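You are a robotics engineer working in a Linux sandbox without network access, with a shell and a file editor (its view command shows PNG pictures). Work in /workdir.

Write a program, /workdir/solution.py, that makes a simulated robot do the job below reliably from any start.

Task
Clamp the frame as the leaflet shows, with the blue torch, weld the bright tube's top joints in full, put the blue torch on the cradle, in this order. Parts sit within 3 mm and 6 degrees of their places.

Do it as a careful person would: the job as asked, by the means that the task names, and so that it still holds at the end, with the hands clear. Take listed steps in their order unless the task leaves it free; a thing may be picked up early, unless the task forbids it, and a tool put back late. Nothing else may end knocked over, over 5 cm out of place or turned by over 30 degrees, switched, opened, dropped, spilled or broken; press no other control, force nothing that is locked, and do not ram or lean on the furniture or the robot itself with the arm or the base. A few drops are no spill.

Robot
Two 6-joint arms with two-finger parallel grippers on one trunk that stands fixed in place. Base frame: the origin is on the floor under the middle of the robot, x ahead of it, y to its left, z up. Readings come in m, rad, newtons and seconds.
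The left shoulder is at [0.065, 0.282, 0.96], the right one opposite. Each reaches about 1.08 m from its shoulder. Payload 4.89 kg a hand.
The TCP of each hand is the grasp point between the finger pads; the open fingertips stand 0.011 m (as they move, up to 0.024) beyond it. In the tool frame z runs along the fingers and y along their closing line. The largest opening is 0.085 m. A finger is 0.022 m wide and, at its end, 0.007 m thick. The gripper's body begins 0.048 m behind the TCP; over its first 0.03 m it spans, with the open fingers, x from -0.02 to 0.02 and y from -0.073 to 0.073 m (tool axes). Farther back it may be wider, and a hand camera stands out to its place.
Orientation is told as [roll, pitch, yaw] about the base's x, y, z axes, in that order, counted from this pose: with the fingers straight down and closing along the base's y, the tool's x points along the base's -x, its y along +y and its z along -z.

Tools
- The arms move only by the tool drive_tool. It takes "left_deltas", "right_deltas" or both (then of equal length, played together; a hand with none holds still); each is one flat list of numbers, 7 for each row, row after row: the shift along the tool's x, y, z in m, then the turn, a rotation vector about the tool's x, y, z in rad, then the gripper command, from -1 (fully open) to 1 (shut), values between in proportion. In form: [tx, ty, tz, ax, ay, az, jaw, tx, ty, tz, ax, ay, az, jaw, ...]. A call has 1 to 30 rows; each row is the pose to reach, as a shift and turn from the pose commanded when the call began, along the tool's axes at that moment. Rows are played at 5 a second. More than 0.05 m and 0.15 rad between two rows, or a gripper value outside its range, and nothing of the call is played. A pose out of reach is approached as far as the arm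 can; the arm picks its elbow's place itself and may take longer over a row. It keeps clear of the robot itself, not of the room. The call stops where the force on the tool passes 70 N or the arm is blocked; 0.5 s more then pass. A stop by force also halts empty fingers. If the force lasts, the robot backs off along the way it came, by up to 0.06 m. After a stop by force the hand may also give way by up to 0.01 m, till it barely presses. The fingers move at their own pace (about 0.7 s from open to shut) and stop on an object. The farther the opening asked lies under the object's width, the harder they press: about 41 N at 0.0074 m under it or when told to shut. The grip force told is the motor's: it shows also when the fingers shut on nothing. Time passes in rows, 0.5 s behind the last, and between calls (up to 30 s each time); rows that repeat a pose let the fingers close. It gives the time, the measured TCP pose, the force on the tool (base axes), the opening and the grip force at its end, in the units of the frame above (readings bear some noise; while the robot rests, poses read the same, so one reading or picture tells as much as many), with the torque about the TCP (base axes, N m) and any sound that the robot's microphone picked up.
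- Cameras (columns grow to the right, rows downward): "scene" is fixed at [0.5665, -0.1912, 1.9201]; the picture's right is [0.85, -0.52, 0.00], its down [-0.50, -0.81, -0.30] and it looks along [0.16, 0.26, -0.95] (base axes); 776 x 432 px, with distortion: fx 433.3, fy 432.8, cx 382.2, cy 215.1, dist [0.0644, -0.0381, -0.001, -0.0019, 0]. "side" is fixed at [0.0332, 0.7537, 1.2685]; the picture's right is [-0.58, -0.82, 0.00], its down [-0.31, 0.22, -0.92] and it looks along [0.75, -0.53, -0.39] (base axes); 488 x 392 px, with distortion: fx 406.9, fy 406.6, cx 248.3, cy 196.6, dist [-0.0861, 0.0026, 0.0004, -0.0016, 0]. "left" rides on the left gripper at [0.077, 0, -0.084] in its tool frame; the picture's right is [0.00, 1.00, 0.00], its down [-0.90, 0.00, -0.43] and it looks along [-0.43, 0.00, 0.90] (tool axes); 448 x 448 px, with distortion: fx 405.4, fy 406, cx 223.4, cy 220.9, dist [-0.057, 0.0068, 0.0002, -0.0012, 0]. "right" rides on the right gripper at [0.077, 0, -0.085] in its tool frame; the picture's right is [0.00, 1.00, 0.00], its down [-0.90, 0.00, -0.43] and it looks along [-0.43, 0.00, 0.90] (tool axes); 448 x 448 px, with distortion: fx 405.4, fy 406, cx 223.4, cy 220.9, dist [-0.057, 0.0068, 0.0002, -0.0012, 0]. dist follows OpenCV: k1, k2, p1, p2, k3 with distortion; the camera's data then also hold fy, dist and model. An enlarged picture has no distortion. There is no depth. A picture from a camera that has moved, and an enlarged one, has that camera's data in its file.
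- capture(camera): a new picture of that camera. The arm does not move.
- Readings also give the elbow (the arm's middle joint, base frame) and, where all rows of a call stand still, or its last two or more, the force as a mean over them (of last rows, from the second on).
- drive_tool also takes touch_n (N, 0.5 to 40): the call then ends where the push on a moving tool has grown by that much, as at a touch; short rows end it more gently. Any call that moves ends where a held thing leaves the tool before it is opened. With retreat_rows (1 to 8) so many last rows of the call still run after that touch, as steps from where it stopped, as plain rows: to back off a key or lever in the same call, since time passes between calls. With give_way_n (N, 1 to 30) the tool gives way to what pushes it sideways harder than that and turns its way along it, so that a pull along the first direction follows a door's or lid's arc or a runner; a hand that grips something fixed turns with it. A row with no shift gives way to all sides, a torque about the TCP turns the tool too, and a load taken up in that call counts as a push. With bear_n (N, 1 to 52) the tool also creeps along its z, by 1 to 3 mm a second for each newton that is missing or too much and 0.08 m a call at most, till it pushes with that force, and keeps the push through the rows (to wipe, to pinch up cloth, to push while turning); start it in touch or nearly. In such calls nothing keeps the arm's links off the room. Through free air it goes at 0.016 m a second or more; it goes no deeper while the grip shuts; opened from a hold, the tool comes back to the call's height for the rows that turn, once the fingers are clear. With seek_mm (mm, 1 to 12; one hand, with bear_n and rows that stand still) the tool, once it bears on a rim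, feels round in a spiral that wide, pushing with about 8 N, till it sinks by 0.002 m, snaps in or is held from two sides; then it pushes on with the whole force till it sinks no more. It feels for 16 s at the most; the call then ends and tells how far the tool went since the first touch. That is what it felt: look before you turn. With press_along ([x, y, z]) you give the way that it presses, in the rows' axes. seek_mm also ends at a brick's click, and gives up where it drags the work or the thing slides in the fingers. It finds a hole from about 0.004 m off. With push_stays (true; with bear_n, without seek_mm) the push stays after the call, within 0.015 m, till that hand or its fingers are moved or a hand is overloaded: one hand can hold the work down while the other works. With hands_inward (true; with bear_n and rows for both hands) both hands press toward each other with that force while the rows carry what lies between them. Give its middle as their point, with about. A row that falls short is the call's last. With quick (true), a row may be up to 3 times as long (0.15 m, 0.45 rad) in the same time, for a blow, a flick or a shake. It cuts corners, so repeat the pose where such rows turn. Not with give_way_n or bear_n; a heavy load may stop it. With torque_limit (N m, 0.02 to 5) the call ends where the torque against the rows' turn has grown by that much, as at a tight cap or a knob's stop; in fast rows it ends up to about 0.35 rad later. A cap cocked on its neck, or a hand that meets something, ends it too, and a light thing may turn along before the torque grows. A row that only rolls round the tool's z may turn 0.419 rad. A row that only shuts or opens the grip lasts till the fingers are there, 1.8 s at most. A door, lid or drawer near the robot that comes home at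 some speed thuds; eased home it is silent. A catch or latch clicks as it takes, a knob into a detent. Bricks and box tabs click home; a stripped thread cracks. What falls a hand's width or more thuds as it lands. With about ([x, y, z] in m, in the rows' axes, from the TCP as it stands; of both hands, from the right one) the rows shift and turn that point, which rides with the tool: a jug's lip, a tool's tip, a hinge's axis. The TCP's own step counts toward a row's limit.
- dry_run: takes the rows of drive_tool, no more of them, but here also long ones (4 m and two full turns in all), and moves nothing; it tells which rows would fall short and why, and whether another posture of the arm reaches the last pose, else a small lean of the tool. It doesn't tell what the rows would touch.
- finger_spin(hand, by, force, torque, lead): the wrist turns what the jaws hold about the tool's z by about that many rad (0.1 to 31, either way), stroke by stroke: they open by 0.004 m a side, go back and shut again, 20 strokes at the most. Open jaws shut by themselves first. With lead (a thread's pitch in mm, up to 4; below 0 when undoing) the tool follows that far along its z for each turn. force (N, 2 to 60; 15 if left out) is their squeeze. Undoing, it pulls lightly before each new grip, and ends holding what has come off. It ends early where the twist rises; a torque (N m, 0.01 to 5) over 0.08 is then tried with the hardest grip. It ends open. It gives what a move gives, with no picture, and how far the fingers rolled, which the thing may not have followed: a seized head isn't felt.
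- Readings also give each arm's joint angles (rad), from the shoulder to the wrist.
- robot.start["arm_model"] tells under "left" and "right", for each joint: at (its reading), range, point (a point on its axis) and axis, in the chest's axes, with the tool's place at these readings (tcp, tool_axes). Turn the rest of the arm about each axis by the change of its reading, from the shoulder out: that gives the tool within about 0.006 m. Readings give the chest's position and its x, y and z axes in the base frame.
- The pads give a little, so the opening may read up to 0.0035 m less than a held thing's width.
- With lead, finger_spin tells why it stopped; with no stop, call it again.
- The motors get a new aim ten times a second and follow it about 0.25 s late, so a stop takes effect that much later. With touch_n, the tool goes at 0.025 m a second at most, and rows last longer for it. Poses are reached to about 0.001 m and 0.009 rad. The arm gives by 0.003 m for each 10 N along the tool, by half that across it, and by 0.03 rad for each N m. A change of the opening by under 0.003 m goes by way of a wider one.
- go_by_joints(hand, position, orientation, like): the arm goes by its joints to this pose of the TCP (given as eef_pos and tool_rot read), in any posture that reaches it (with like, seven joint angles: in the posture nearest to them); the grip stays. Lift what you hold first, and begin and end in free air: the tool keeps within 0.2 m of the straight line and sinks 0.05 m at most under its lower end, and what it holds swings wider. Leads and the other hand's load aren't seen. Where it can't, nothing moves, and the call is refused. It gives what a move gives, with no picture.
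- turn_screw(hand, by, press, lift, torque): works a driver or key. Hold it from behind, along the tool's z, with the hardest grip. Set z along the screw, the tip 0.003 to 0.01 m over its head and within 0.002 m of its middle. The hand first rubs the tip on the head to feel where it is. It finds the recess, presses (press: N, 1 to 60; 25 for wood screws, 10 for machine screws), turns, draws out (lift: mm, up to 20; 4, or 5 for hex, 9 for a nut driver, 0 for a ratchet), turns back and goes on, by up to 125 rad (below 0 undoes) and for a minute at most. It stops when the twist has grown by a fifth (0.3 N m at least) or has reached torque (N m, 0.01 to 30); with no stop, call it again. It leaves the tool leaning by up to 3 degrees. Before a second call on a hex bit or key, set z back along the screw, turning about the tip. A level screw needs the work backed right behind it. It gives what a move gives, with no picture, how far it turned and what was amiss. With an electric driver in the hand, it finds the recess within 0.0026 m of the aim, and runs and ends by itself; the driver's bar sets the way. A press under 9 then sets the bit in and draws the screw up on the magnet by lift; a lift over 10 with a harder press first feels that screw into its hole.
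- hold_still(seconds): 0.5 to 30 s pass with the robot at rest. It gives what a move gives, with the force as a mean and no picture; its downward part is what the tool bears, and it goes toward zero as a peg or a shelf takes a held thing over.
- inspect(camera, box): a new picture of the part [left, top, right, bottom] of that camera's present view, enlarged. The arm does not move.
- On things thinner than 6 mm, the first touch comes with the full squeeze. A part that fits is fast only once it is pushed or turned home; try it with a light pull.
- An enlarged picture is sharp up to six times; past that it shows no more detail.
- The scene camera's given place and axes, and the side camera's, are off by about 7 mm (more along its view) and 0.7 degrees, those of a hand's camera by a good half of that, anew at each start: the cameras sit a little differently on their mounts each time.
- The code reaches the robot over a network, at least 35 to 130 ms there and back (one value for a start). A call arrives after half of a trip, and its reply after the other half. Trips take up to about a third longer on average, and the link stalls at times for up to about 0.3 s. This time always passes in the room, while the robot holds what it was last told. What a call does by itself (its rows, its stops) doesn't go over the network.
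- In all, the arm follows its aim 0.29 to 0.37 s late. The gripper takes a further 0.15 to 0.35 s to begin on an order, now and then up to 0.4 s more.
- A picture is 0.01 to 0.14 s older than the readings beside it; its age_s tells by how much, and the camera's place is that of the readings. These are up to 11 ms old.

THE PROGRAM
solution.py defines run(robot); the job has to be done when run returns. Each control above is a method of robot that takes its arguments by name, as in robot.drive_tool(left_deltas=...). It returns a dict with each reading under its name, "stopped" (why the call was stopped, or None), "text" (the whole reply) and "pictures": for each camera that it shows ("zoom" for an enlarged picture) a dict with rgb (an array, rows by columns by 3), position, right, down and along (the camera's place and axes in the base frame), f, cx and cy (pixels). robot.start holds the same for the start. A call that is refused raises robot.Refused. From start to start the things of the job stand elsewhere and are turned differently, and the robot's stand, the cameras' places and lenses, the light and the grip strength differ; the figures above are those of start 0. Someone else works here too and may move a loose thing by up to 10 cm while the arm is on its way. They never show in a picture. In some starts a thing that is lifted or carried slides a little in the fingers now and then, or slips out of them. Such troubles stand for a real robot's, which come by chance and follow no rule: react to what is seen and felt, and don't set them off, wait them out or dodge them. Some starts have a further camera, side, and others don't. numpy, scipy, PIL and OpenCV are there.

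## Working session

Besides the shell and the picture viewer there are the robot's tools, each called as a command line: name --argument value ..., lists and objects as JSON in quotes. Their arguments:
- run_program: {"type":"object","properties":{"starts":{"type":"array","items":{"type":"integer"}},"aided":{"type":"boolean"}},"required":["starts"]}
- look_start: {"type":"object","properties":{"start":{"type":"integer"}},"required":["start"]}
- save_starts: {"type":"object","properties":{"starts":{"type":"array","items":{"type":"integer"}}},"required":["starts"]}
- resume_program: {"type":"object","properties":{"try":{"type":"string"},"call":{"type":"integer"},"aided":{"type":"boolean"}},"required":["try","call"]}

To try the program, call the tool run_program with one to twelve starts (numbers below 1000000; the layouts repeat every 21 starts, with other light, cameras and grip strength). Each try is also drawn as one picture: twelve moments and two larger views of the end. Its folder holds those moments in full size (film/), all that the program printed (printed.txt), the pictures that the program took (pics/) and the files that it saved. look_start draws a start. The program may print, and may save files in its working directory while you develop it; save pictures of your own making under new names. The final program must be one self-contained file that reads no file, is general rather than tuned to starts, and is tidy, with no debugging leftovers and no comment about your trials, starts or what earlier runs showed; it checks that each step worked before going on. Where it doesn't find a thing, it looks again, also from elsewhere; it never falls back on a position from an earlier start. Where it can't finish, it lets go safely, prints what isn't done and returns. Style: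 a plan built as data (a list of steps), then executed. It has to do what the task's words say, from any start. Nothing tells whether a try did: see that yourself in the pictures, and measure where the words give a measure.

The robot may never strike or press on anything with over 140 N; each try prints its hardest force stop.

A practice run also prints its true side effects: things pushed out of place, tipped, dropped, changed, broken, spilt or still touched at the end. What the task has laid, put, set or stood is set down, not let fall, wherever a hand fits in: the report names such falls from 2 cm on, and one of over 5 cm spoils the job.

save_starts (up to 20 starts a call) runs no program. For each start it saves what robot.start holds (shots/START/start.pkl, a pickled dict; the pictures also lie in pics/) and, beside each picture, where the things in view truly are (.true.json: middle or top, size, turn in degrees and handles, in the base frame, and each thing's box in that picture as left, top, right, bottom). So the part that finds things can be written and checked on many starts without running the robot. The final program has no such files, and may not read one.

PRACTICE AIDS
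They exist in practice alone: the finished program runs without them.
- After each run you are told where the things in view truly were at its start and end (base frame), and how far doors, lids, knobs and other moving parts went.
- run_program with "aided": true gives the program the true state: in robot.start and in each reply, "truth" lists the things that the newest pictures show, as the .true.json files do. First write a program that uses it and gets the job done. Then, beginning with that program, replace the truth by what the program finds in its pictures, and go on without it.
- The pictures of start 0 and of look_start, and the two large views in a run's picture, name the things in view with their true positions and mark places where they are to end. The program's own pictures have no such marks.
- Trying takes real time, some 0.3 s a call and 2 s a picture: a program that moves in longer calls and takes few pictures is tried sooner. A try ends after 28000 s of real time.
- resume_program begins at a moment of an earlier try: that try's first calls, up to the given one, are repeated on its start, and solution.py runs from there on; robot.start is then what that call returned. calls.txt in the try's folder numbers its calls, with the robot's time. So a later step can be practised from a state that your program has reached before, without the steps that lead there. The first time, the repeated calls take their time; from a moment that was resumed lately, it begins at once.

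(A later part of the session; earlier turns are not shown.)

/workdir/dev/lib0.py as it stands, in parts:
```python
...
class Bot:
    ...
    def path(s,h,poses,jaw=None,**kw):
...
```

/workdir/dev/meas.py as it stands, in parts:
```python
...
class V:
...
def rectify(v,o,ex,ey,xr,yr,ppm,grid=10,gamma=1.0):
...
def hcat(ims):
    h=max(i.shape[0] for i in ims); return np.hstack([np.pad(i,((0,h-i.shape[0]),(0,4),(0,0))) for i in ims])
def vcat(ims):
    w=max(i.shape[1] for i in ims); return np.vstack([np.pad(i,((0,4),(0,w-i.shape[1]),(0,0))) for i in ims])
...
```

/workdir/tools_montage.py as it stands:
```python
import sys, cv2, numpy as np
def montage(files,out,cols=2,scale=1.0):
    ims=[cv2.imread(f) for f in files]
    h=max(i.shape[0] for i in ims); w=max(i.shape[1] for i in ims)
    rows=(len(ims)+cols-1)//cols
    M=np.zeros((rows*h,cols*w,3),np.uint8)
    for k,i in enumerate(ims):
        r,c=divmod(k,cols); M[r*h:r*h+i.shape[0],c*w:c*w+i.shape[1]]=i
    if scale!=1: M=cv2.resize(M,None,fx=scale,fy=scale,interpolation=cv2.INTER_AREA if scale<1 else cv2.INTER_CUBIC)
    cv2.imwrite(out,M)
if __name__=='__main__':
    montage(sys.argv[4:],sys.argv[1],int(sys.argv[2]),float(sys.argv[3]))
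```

```bash
cd /workdir; python3 - <<'E'
import json,glob,numpy as np
for s in range(10):
    f=glob.glob(f'shots/{s}/pics/*scene*.true.json')[0]
    d=json.load(open(f))
    print(s,type(d), d.keys() if isinstance(d,dict) else len(d))
    break
print(json.dumps(d)[:3000])
E
python3 tools_montage.py m1.png 3 0.8 shots/[1-9]/pics/000_scene.png
```

```text
0 <class 'dict'> dict_keys(['time_s', 'things'])
{"time_s": 0.0, "things": [{"name": "yellow nest", "centre": [0.671, 0.374, 0.756], "size": [0.036, 0.046, 0.031], "yaw": -94.0, "tilt": 0, "foot_top_z": [0.74, 0.771], "box": [300, 151, 320, 170]}, {"name": "yellow nest", "centre": [0.637, 0.136, 0.754], "size": [0.036, 0.046, 0.031], "yaw": 10.0, "tilt": 36, "foot_top_z": [0.731, 0.778], "box": [328, 223, 349, 245]}, {"name": "yellow nest", "centre": [0.684, 0.306, 0.756], "size": [0.036, 0.046, 0.031], "yaw": -89.0, "tilt": 0, "foot_top_z": [0.74, 0.771], "box": [315, 167, 335, 186]}, {"name": "yellow nest", "centre": [0.771, -0.178, 0.756], "size": [0.036, 0.046, 0.031], "yaw": -105.0, "tilt": 0, "foot_top_z": [0.74, 0.771], "box": [430, 297, 452, 316]}, {"name": "dark beam", "centre": [0.833, 0.452, 0.752], "size": [0.19, 0.025, 0.025], "yaw": 153.0, "tilt": 0, "foot_top_z": [0.74, 0.765], "box": [313, 109, 377, 124]}, {"name": "dark beam", "centre": [0.915, 0.582, 0.752], "size": [0.19, 0.025, 0.025], "yaw": -172.0, "tilt": 0, "foot_top_z": [0.74, 0.765], "box": [320, 53, 373, 94]}, {"name": "bright tube", "centre": [0.677, 0.494, 0.752], "size": [0.123, 0.025, 0.025], "yaw": 114.0, "tilt": 0, "foot_top_z": [0.74, 0.765], "box": [274, 114, 312, 144]}, {"name": "blue torch", "centre": [0.925, -0.259, 0.806], "size": [0.283, 0.034, 0.082], "yaw": -90.0, "tilt": 0, "foot_top_z": [0.765, 0.847], "box": [476, 257, 552,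 352]}, {"name": "cradle", "top": [0.925, -0.27, 0.813], "size": [0.32, 0.06], "yaw": -90.0}, {"name": "right fixture clamp lever", "centre": [0.817, -0.113, 0.833], "handles": [[0.817, -0.134, 0.844]], "moves": "turns", "axis": [1.0, 0.0, 0.0], "pivot": [0.817, -0.049, 0.799], "now": 60.0, "shut_open": [0.0, 60.0], "box": [426, 248, 459, 287]}, {"name": "right fixture clamp arm", "centre": [0.817, -0.018, 0.861], "moves": "turns", "axis": [1.0, 0.0, 0.0], "pivot": [0.817, -0.027, 0.825], "now": 80.0, "shut_open": [-2.0, 82.0], "box": [421, 228, 435, 248]}, {"name": "left fixture clamp arm", "centre": [0.817, 0.218, 0.861], "moves": "turns", "axis": [-1.0, 0.0, 0.0], "pivot": [0.817, 0.227, 0.825], "now": 80.0, "shut_open": [-2.0, 82.0], "box": [374, 154, 387, 171]}, {"name": "left fixture clamp lever", "centre": [0.817, 0.313, 0.833], "handles": [[0.817, 0.334, 0.844]], "moves": "turns", "axis": [-1.0, 0.0, 0.0], "pivot": [0.817, 0.249, 0.799], "now": 60.0, "shut_open": [0.0, 60.0], "box": [352, 126, 377, 169]}, {"name": "blue torch trigger", "centre": [0.925, -0.24, 0.853], "moves": "slides", "axis": [0.0, 0.0, -1.0], "now": -0.0, "shut_open": [0.0, 0.005], "box": [506, 285, 519, 298]}]}
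```

View /workdir/m1.png

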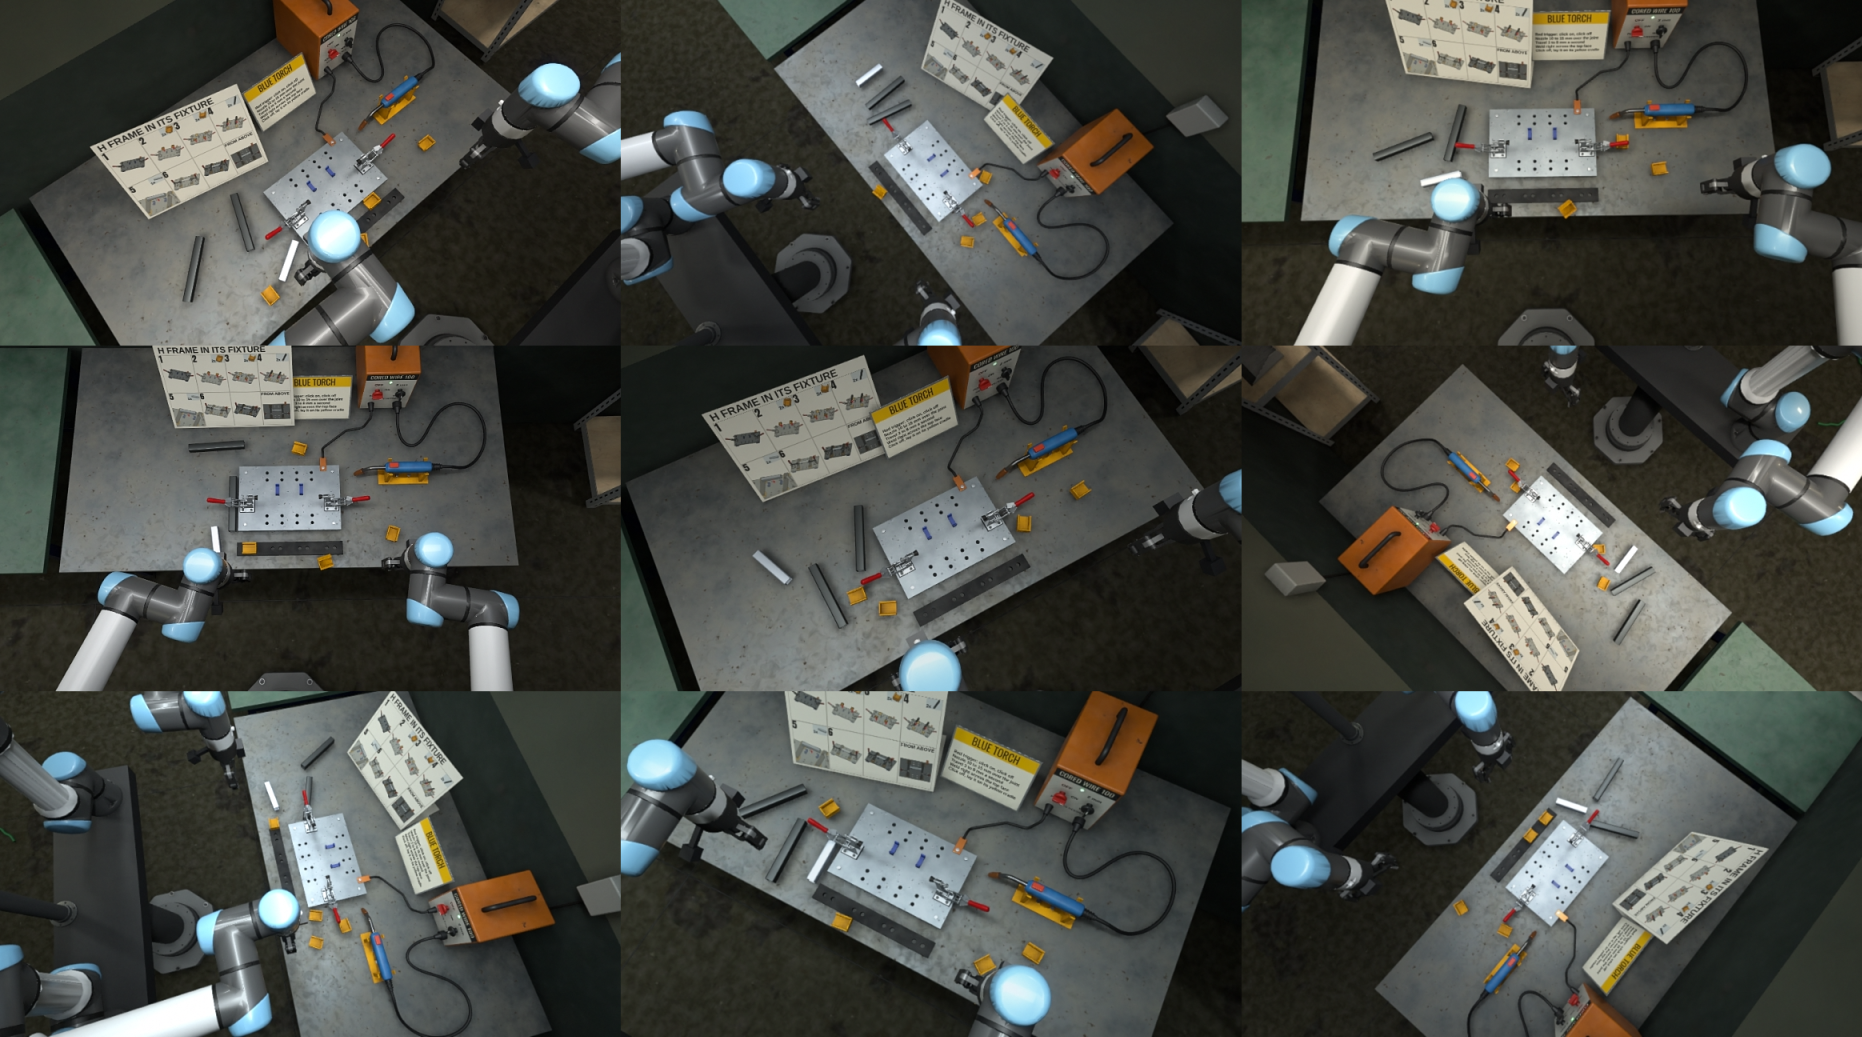

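```bash
cd /workdir; python3 tools_montage.py m2.png 5 0.8 runs/004_start9/pics/0{04,07,11,14,16,20,24,28,30,33}_{left,right}.png 2>/dev/null || python3 tools_montage.py m2.png 5 0.8 $(ls runs/004_start9/pics/0{02,04,07,11,14,16,20,24,28,30,33,37,39}_{left,right}.png 2>/dev/null) runs/004_start9/pics/005_zoom.png runs/004_start9/pics/008_zoom.png
```

```text
(no output)
```

View /workdir/m2.png

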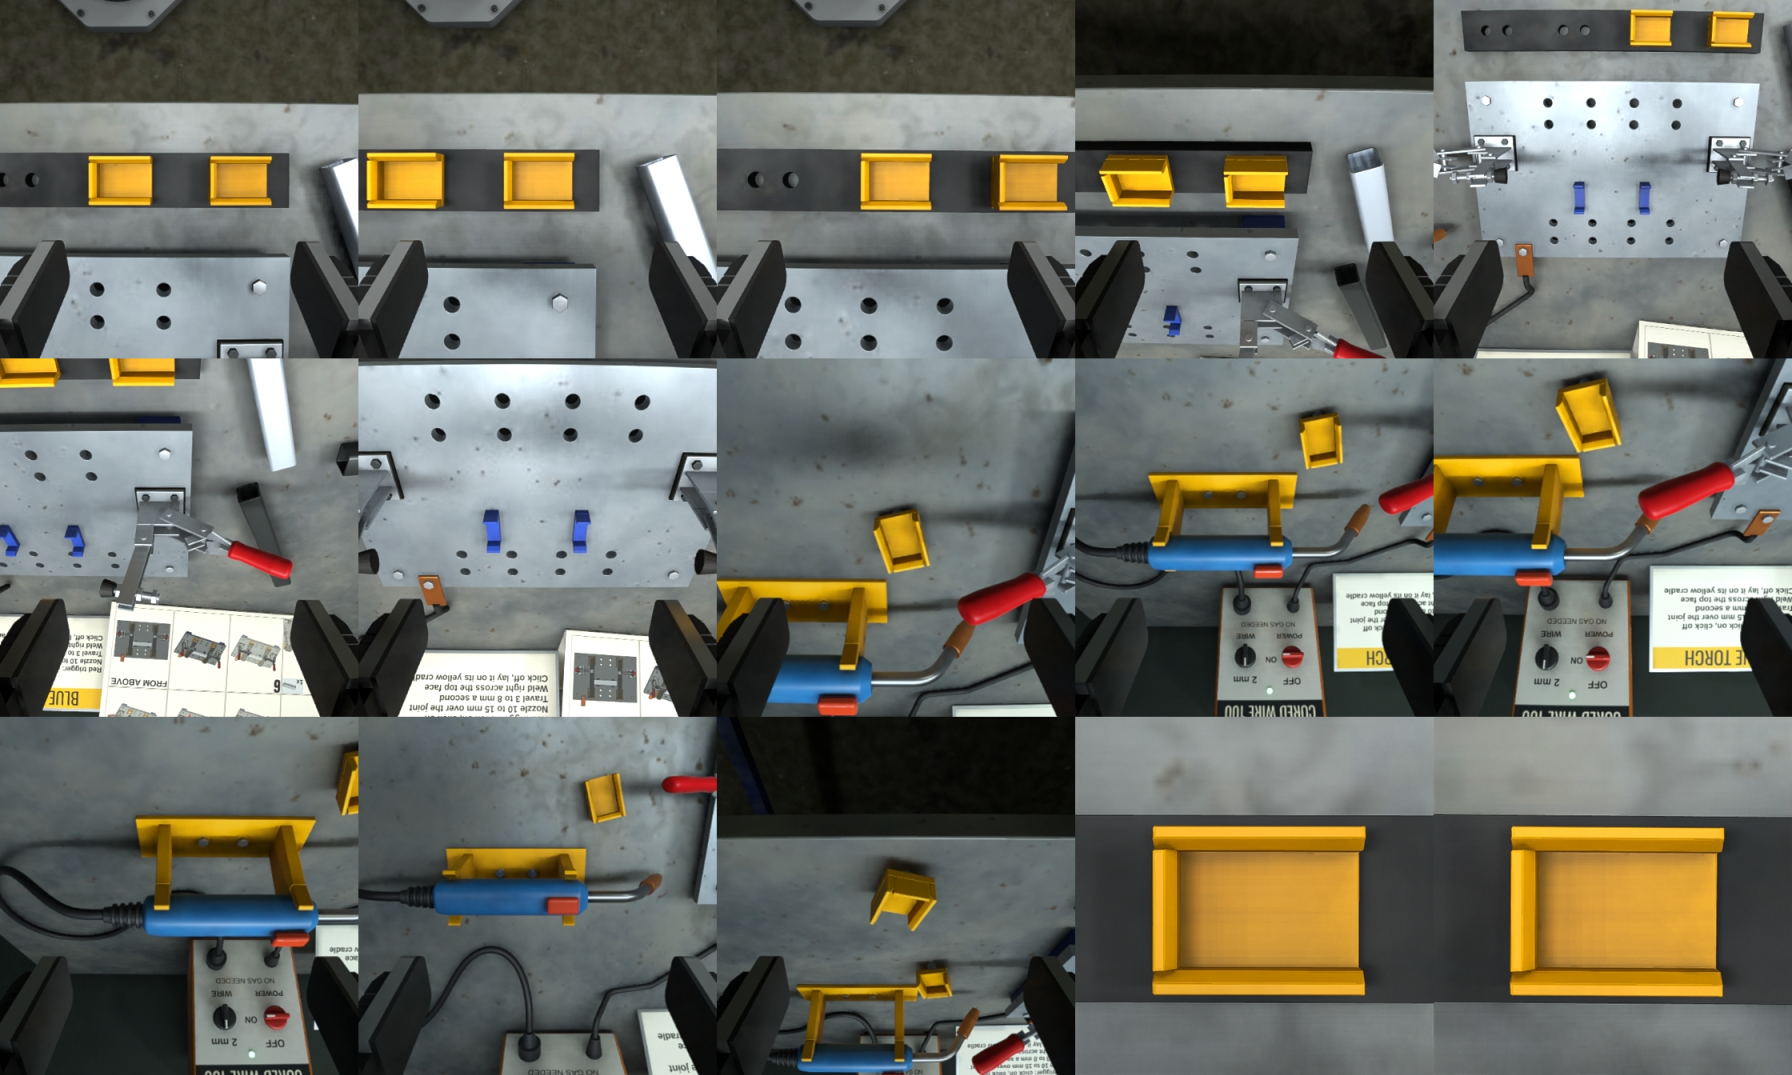

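```bash
cd /workdir; python3 - <<'E'
import pickle,numpy as np,json,sys,cv2
sys.path.insert(0,'dev')
from meas import *
for s in (0,2,7):
    d=pickle.load(open(f'shots/{s}/start.pkl','rb'))
    print(s,d['chest position'],d['left_eef_pos'],d['right_eef_pos'])
print(json.dumps(d['arm_model'],default=lambda o:o.tolist())[:2500])
print([k for k in d])
cy=[.1,.05,-.05,0,-.05,.05,.1,0,.05,.1]
ims=[]
for s in range(10):
    d=pickle.load(open(f'shots/{s}/start.pkl','rb')); c=dict(d['pictures']['scene'])
    if s==0: print({k:v for k,v in c.items() if k!='rgb'})
    K=np.array([[c['f'],0,c['cx']],[0,c.get('fy',c['f']),c['cy']],[0,0,1]])
    c['rgb']=cv2.undistort(c['rgb'],K,np.array(c['dist']))
    v=V(c); print(s,np.round(v.p,2))
    ims.append(rectify(v,[0.895 if s==2 else 0.845,cy[s],0.74],[0,-1,0],[-1,0,0],(-750,750),(-450,260),0.6,grid=100))
cv2.imwrite('m1.png',vcat([hcat(ims[i:i+2]) for i in range(0,6,2)]))
cv2.imwrite('m2.png',vcat([hcat(ims[i:i+2]) for i in range(6,10,2)]))
E
```

```text
0 [-0.0001, -0.0, 0.9601] [0.5761, 0.3041, 1.0996] [0.582, -0.155, 1.074]
2 [0.0, 0.0001, 0.9599] [0.5485, 0.1161, 1.0596] [0.6473, -0.354, 1.0994]
7 [-0.0002, 0.0002, 0.9599] [0.5883, 0.2268, 1.0875] [0.6475, -0.2501, 1.051]
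{"left": {"at": [0.10978, 0.13596, 0.0, 1.56643, 1.70257, 1.57045, 0.11013], "range": [[-2.96706, 2.96706], [-1.65806, 1.95477], [0.0, 0.0], [0.03491, 2.86234], [-1.15192, 4.76475], [-2.96706, 2.96706], [-3.05433, 3.05433]], "point": [[0.06, 0.42, 0.0], [0.0449, 0.2828, 0.0], [0.0449, 0.2828, 0.0], [0.1165, 0.4067, 0.4211], [0.5027, 0.3641, 0.3697], [0.4888, 0.2379, 0.3697], [0.5882, 0.2269, 0.2697]], "axis": [[0.0, 0.0, -1.0], [0.1096, 0.994, 0.0], [0.0, 0.0, 0.0], [0.1096, 0.994, 0.0], [-0.1096, -0.994, 0.0], [0.994, -0.1096, 0.0002], [-0.0002, 0.0003, 1.0]], "slides": [false, false, false, false, false, false, false], "tcp": [0.5883, 0.2269, 0.1276], "tool_axes": [[-1.0, -0.0002, -0.0002], [-0.0002, 1.0, -0.0003], [0.0002, -0.0003, -1.0]]}, "right": {"at": [0.06056, 0.26756, 0.0, 1.49994, 1.76749, 1.5708, 0.06039], "range": [[-2.96706, 2.96706], [-1.65806, 1.95477], [0.0, 0.0], [0.03491, 2.86234], [-1.15192, 4.76475], [-2.96706, 2.96706], [-3.05433, 3.05433]], "point": [[0.06, -0.42, 0.0], [0.0517, -0.2823, 0.0], [0.0517, -0.2823, 0.0], [0.1717, -0.4062, 0.4099], [0.5555, -0.383, 0.3333], [0.5478, -0.2562, 0.3333], [0.6476, -0.2502, 0.2333]], "axis": [[0.0, 0.0, 1.0], [-0.0604, 0.9982, 0.0], [0.0, 0.0, 0.0], [-0.0604, 0.9982, 0.0], [0.0604, -0.9982, 0.0], [-0.9982, -0.0604, 0.0], [0.0, -0.0001, -1.0]], "slides": [false, false, false, false, false, false, false], "tcp": [0.6476, -0.2502, 0.0912], "tool_axes": [[-1.0, 0.0, 0.0], [0.0, 1.0, -0.0001], [0.0, -0.0001, -1.0]]}}
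['stopped', 'text', 't', 'left_eef_pos', 'left_tool_rot', 'left_ft_force', 'left_wrist_torque', 'left_opening', 'left_grip_force', 'left_joint angles', 'left_elbow', 'right_eef_pos', 'right_tool_rot', 'right_ft_force', 'right_wrist_torque', 'right_opening', 'right_grip_force', 'right_joint angles', 'right_elbow', 'chest position', 'chest axes', 'pictures', 'arm_model']
{'position': array([ 0.5665, -0.1912,  1.9201]), 'right': array([ 0.8537, -0.5208,  0.    ]), 'down': array([-0.4964, -0.8136, -0.3027]), 'along': array([ 0.1577,  0.2584, -0.9531]), 'f': 433.3, 'cx': 382.2, 'cy': 215.1, 'fy': 432.8, 'dist': array([ 0.0644, -0.0381, -0.001 , -0.0019,  0.    ]), 'model': 'radial', 'age_s': 0.024}
0 [ 0.57 -0.19  1.92]
1 [0.6  0.35 1.92]
2 [ 0.78 -0.16  1.93]
3 [ 0.53 -0.01  1.94]
4 [ 0.42 -0.1   2.27]
5 [0.62 0.22 1.92]
6 [0.92 0.15 1.95]
7 [ 0.66 -0.35  1.91]
8 [ 0.56 -0.15  1.9 ]
9 [ 0.89 -0.01  1.93]
```

View /workdir/m1.png

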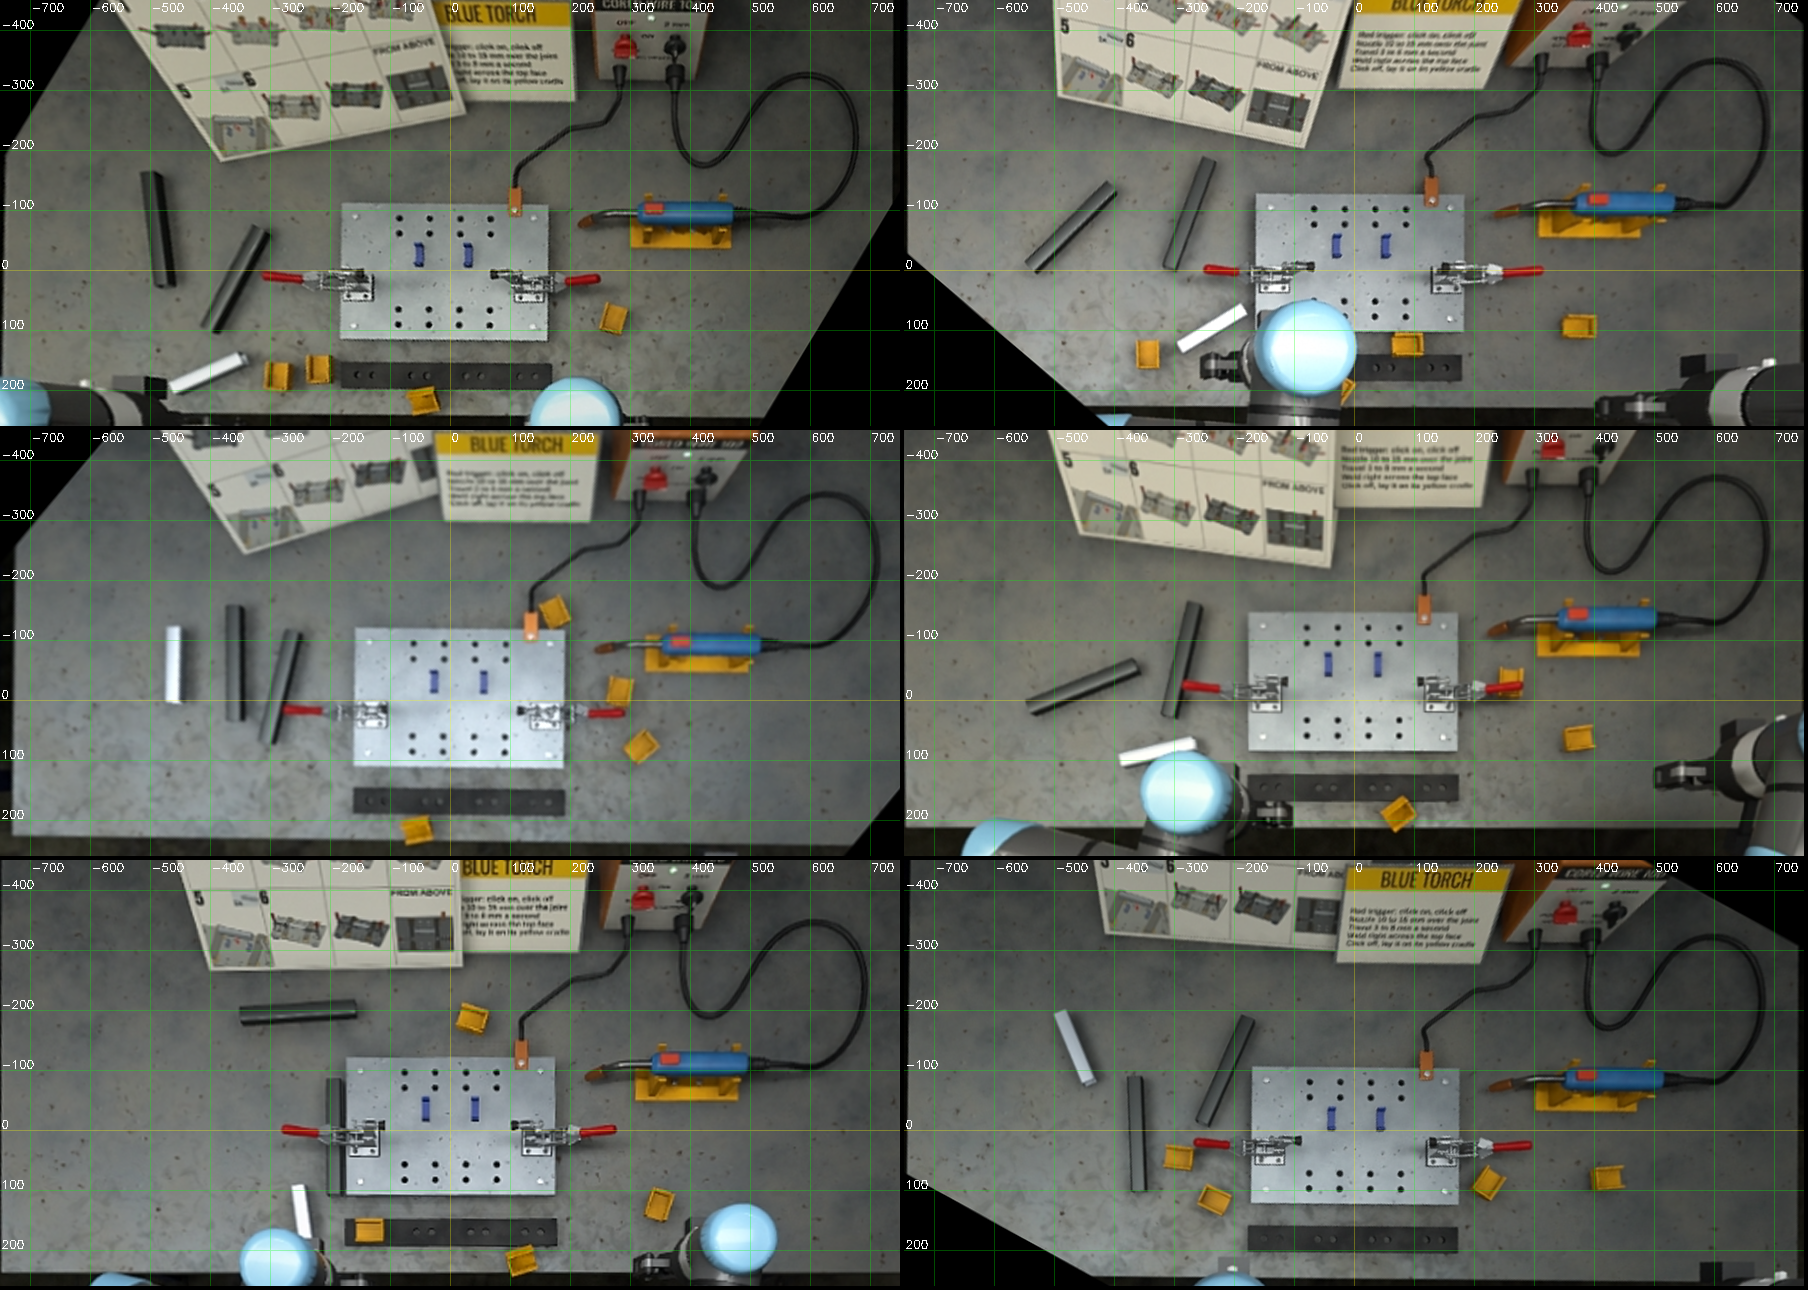

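View /workdir/m2.png

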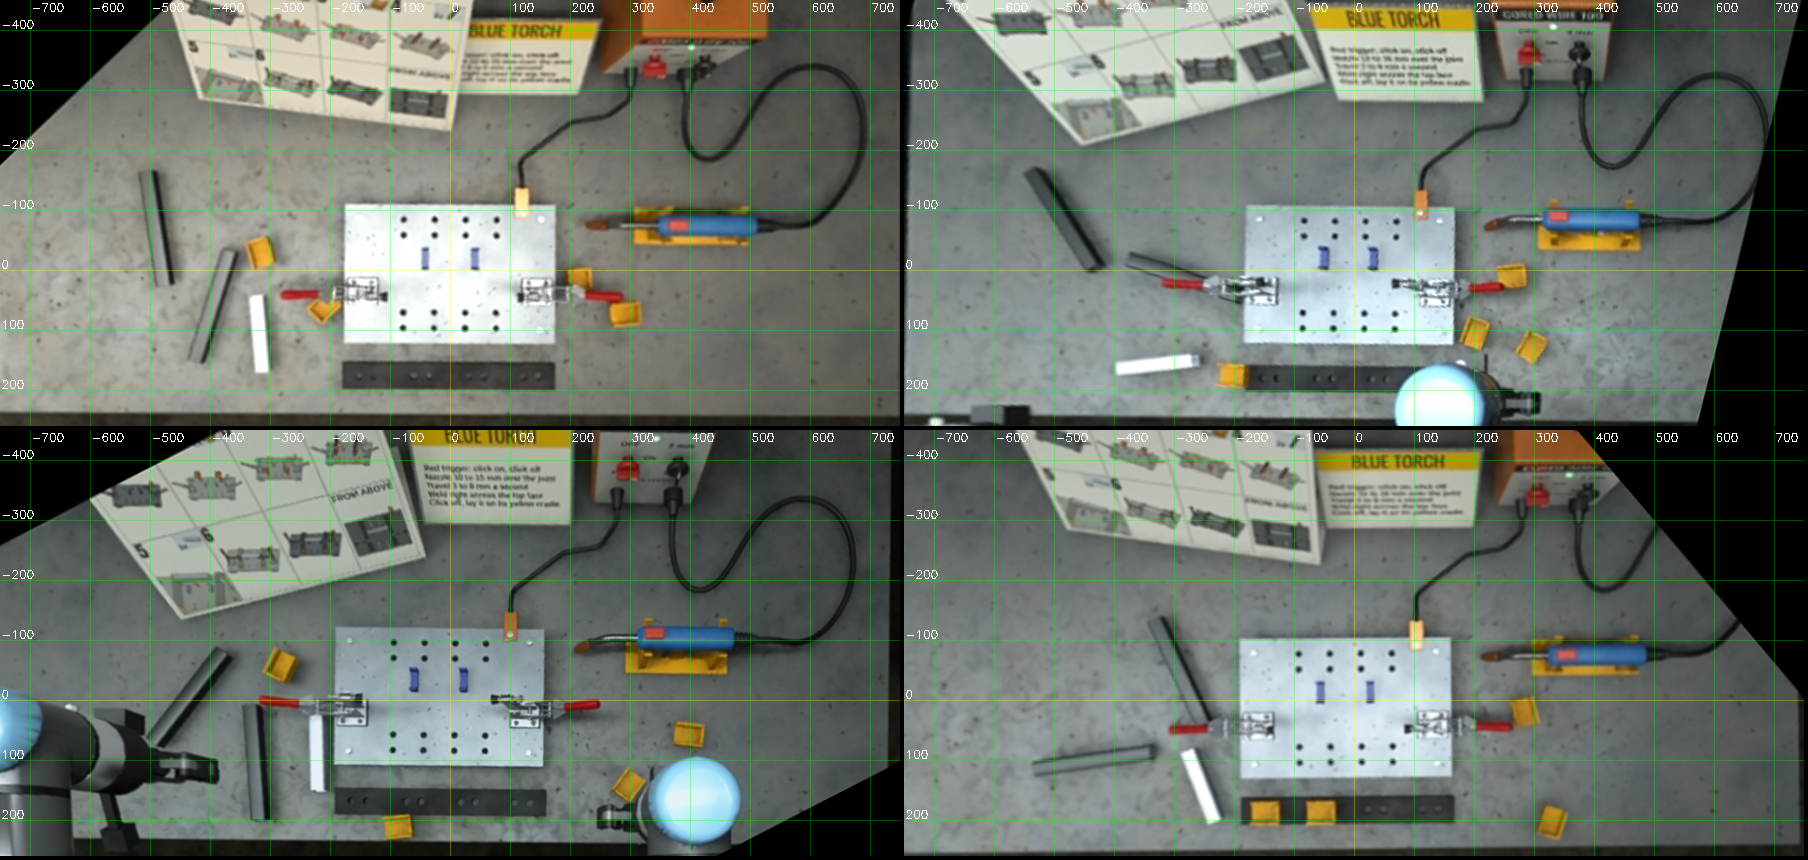

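```bash
cd /workdir; python3 - <<'E'
import json,glob,numpy as np
cy=[.1,.05,-.05,0,-.05,.05,.1,0,.05,.1]
for s in range(10):
    seen={}
    for f in glob.glob(f'shots/{s}/pics/*.true.json'):
        for t in json.load(open(f))['things']:
            if t['name'] in('yellow nest','dark beam','bright tube','blue torch'):
                seen[(t['name'],tuple(t['centre']))]=t
    C=np.array([0.895 if s==2 else 0.845,cy[s],0.772])
    print(s,'; '.join('%s %s y%d t%d'%(k[0].split()[1],np.round((np.array(k[1])-C)*1000).astype(int).tolist(),t['yaw'],t['tilt']) for k,t in sorted(seen.items())))
E
cat dev/a2.py; cat dev/a3.py
```

```text
0 torch [80, -359, 34] y-90 t0; tube [-168, 394, -20] y114 t0; beam [-12, 352, -20] y153 t0; beam [70, 482, -20] y-172 t0; nest [-208, 36, -18] y10 t36; nest [-174, 274, -16] y-94 t0; nest [-161, 206, -16] y-89 t0; nest [-74, -278, -16] y-105 t0
1 torch [80, -359, 34] y-90 t0; tube [-106, 241, -20] y122 t0; beam [60, 473, -20] y135 t0; beam [83, 278, -20] y160 t0; nest [-206, 34, -15] y57 t4; nest [-150, 346, -16] y-89 t0; nest [-133, -81, -16] y0 t7; nest [-102, -364, -16] y-1 t0
2 torch [80, -359, 34] y-90 t0; tube [51, 471, -20] y0 t0; beam [17, 297, -20] y167 t0; beam [55, 372, -20] y1 t0; nest [-212, 68, -18] y12 t36; nest [-76, -296, -16] y41 t0; nest [14, -260, -16] y-100 t0; nest [141, -153, -16] y-64 t0
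3 torch [80, -359, 34] y-90 t0; tube [-111, 322, -20] y103 t0; beam [-5, 445, -20] y-68 t0; beam [39, 282, -20] y167 t0; nest [-211, -73, -18] y37 t36; nest [-195, 198, -18] y61 t36; nest [-90, -370, -16] y-172 t0; nest [1, -257, -16] y-93 t0
4 torch [80, -359, 34] y-90 t0; tube [-155, 242, -20] y-172 t0; beam [-14, 192, -20] y-180 t0; beam [193, 251, -20] y94 t0; nest [-214, -115, -18] y-162 t36; nest [-169, 132, -15] y0 t0; nest [-126, -340, -16] y72 t0; nest [177, -35, -16] y-18 t0
5 torch [80, -359, 34] y-90 t0; tube [145, 464, -20] y23 t0; beam [2, 360, -20] y-177 t0; beam [109, 214, -20] y-23 t0; nest [-107, 230, -16] y155 t0; nest [-75, -220, -16] y-124 t0; nest [-65, -419, -16] y-174 t0; nest [-38, 289, -16] y-7 t0
6 torch [80, -359, 34] y-90 t0; tube [-100, 309, -20] y5 t0; beam [-55, 386, -20] y163 t0; beam [70, 480, -20] y-171 t0; nest [-64, -286, -16] y6 t0; nest [-54, 203, -16] y-134 t0; nest [-13, -211, -16] y95 t0; nest [32, 307, -16] y106 t0
7 torch [80, -359, 34] y-90 t0; tube [-148, 319, -20] y-83 t0; beam [-5, 277, -20] y-108 t0; beam [89, 477, -20] y34 t0; nest [-165, 191, -15] y-3 t3; nest [-113, -297, -16] y61 t0; nest [-92, -205, -16] y70 t0; nest [1, -263, -16] y6 t0
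8 torch [80, -359, 34] y-90 t0; tube [-92, 202, -20] y-178 t0; beam [-108, 304, -20] y-175 t0; beam [-1, 415, -20] y143 t0; nest [-213, 67, -16] y7 t0; nest [-140, -311, -16] y-126 t0; nest [-56, -409, -16] y-6 t0; nest [50, 261, -16] y-116 t0
9 torch [80, -359, 34] y-90 t0; tube [-125, 237, -20] y-159 t0; beam [-83, 413, -20] y97 t0; beam [60, 272, -20] y-156 t0; nest [-189, -332, -16] y-108 t0; nest [-169, 42, -15] y0 t0; nest [-169, 132, -15] y0 t0; nest [-10, -290, -16] y104 t0
import pickle,numpy as np,sys
sys.path.insert(0,'dev')
from lib0 import *
from scipy.optimize import least_squares
np.set_printoptions(precision=4,suppress=True,linewidth=200)
log=pickle.load(open('runs/005_start9/calib9.pkl','rb'))
def blobs(rgb):
    g=rgb.astype(np.float32).mean(2)
    bg=cv2.morphologyEx(g,cv2.MORPH_CLOSE,cv2.getStructuringElement(cv2.MORPH_ELLIPSE,(45,45)))
    r=g/np.maximum(bg,1)
    U=4
    ru=cv2.resize(r,None,fx=U,fy=U,interpolation=cv2.INTER_LINEAR)
    m=(ru<0.68).astype(np.uint8)
    cs,_=cv2.findContours(m,cv2.RETR_EXTERNAL,cv2.CHAIN_APPROX_NONE)
    out=[]
    for c in cs:
        if len(c)<100: continue
        (x,y),(a,b),t=cv2.fitEllipse(c)
        A=cv2.contourArea(c)
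        if abs(A/(np.pi*a*b/4)-1)>0.015 or max(a,b)>45*U or c.min()<2 or c.max()>448*U-3: continue
        out.append([(x+.5)/U-.5,(y+.5)/U-.5,max(a,b)/U])
    return np.array(out)
obs=[];cams=[]
for h,tag,r,l in log:
    if 'zoom' not in r['pictures']: continue
    c=r['pictures']['zoom']; Rc=np.c_[c['right'],c['down'],c['along']]
    Rc=Rot.from_matrix(Rc).as_matrix()
    cams.append((h,c['position'],Rc,c['f'],c['cx'],c['cy'],l))
    for u,v,d in blobs(c['rgb']):
        ray=Rc@[(u-c['cx'])/c['f'],(v-c['cy'])/c['f'],1]
        t=(0.77-c['position'][2])/ray[2]; P=c['position']+t*ray
        obs.append((len(cams)-1,u,v,P[0],P[1],d*t/c['f']))
obs=np.array(obs)
print(np.round(obs[obs[:,0]==0][:,3:],4))
xs=0.85+np.array([-.0875,-.0625,.0625,.0875]); ys=0.1+np.array([-.075,-.025,.025,.075])
G=np.array([[x,y] for x in xs for y in ys])
D=np.linalg.norm(obs[:,None,3:5]-G[None],axis=2); idx=D.argmin(1); ok=D.min(1)<0.012
print(ok.sum(),len(ok))
obs=obs[ok]; idx=idx[ok]
pickle.dump((obs,idx,cams),open('dev/obs9.pkl','wb'))
def res(x,percam=False):
    he={'left':x[:6],'right':x[6:12]}; H=np.c_[x[13:45].reshape(16,2),np.full(16,x[12])]
    out=[]
    for k,(h,p,R,f,cx,cy,l) in enumerate(cams):
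        s=obs[:,0]==k
        Rt=R@Rot.from_rotvec(he[h][3:]).as_matrix(); pt=p+R@he[h][:3]
        q=(H[idx[s]]-pt)@Rt
        e=np.c_[f*q[:,0]/q[:,2]+cx+x[45]-obs[s,1],f*q[:,1]/q[:,2]+cy+x[46]-obs[s,2]]*0.34/f*1000
        out.append(e)
    return out if percam else np.concatenate(out).ravel()
x0=np.r_[np.zeros(12),0.77,G.ravel(),0,0]
s=least_squares(res,x0,loss='soft_l1',f_scale=0.5,x_scale=np.r_[np.full(45,1e-3),1,1]); x=s.x
print(x[:6],x[6:12],x[12],x[45:]); print(x[13:45].reshape(16,2)); print('rms',np.sqrt((res(x)**2).mean()))
for k,e in enumerate(res(x,True)):
    if len(e): print(k,cams[k][0],len(e),e.mean(0),e.std(0))
print(np.median(obs[:,5]))
import pickle,numpy as np,sys
sys.path.insert(0,'dev')
from lib0 import *
from scipy.optimize import least_squares
np.set_printoptions(precision=4,suppress=True,linewidth=200)
obs,idx,cams=pickle.load(open('dev/obs9.pkl','rb'))
G=np.array([[x,y,0] for x in [-.0875,-.0625,.0625,.0875] for y in [-.075,-.025,.025,.075]])
def res(x,percam=False,mode=0):
    he={'left':x[:6],'right':x[6:12]}; H=G@Rot.from_euler('z',x[15]).as_matrix().T+x[12:15]
    out=[]
    for k,(h,p,R,f,cx,cy,l) in enumerate(cams):
        if mode==1:
            Rt=rpy2R(l[h+'_tool_rot']); p=np.array(l[h+'_eef_pos'])+Rt@[0.077,0,-0.0843]; R=Rt@Rot.from_euler('xyz',[-25.5,0,90],degrees=True).as_matrix()
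        if mode==2:
            p,R=cams[k//3*3][1:3]
        if mode==3:
            p,R=cams[k//3*3+2][1:3]
        s=obs[:,0]==k
        Rt=R@Rot.from_rotvec(he[h][3:]).as_matrix(); pt=p+R@he[h][:3]
        q=(H[idx[s]]-pt)@Rt
        e=np.c_[f*q[:,0]/q[:,2]+cx+x[16]-obs[s,1],f*q[:,1]/q[:,2]+cy+x[16]-obs[s,2]]*0.34/f*1000
        out.append(e)
    return out if percam else np.concatenate(out).ravel()
x0=np.r_[np.zeros(12),0.85,0.1,0.77,0,0]
for mode in range(4):
    s=least_squares(res,x0,kwargs=dict(mode=mode),x_scale=np.r_[np.full(16,1e-3),1]); x=s.x
    print(mode,x[:6],x[6:12],x[12:]); print('rms',np.sqrt((res(x,mode=mode)**2).mean()))
    E=res(x,True,mode)
    for k in range(0,len(E),3): print('   ',cams[k][0],*[np.round(E[k+j].mean(0),2) for j in range(3)])
```

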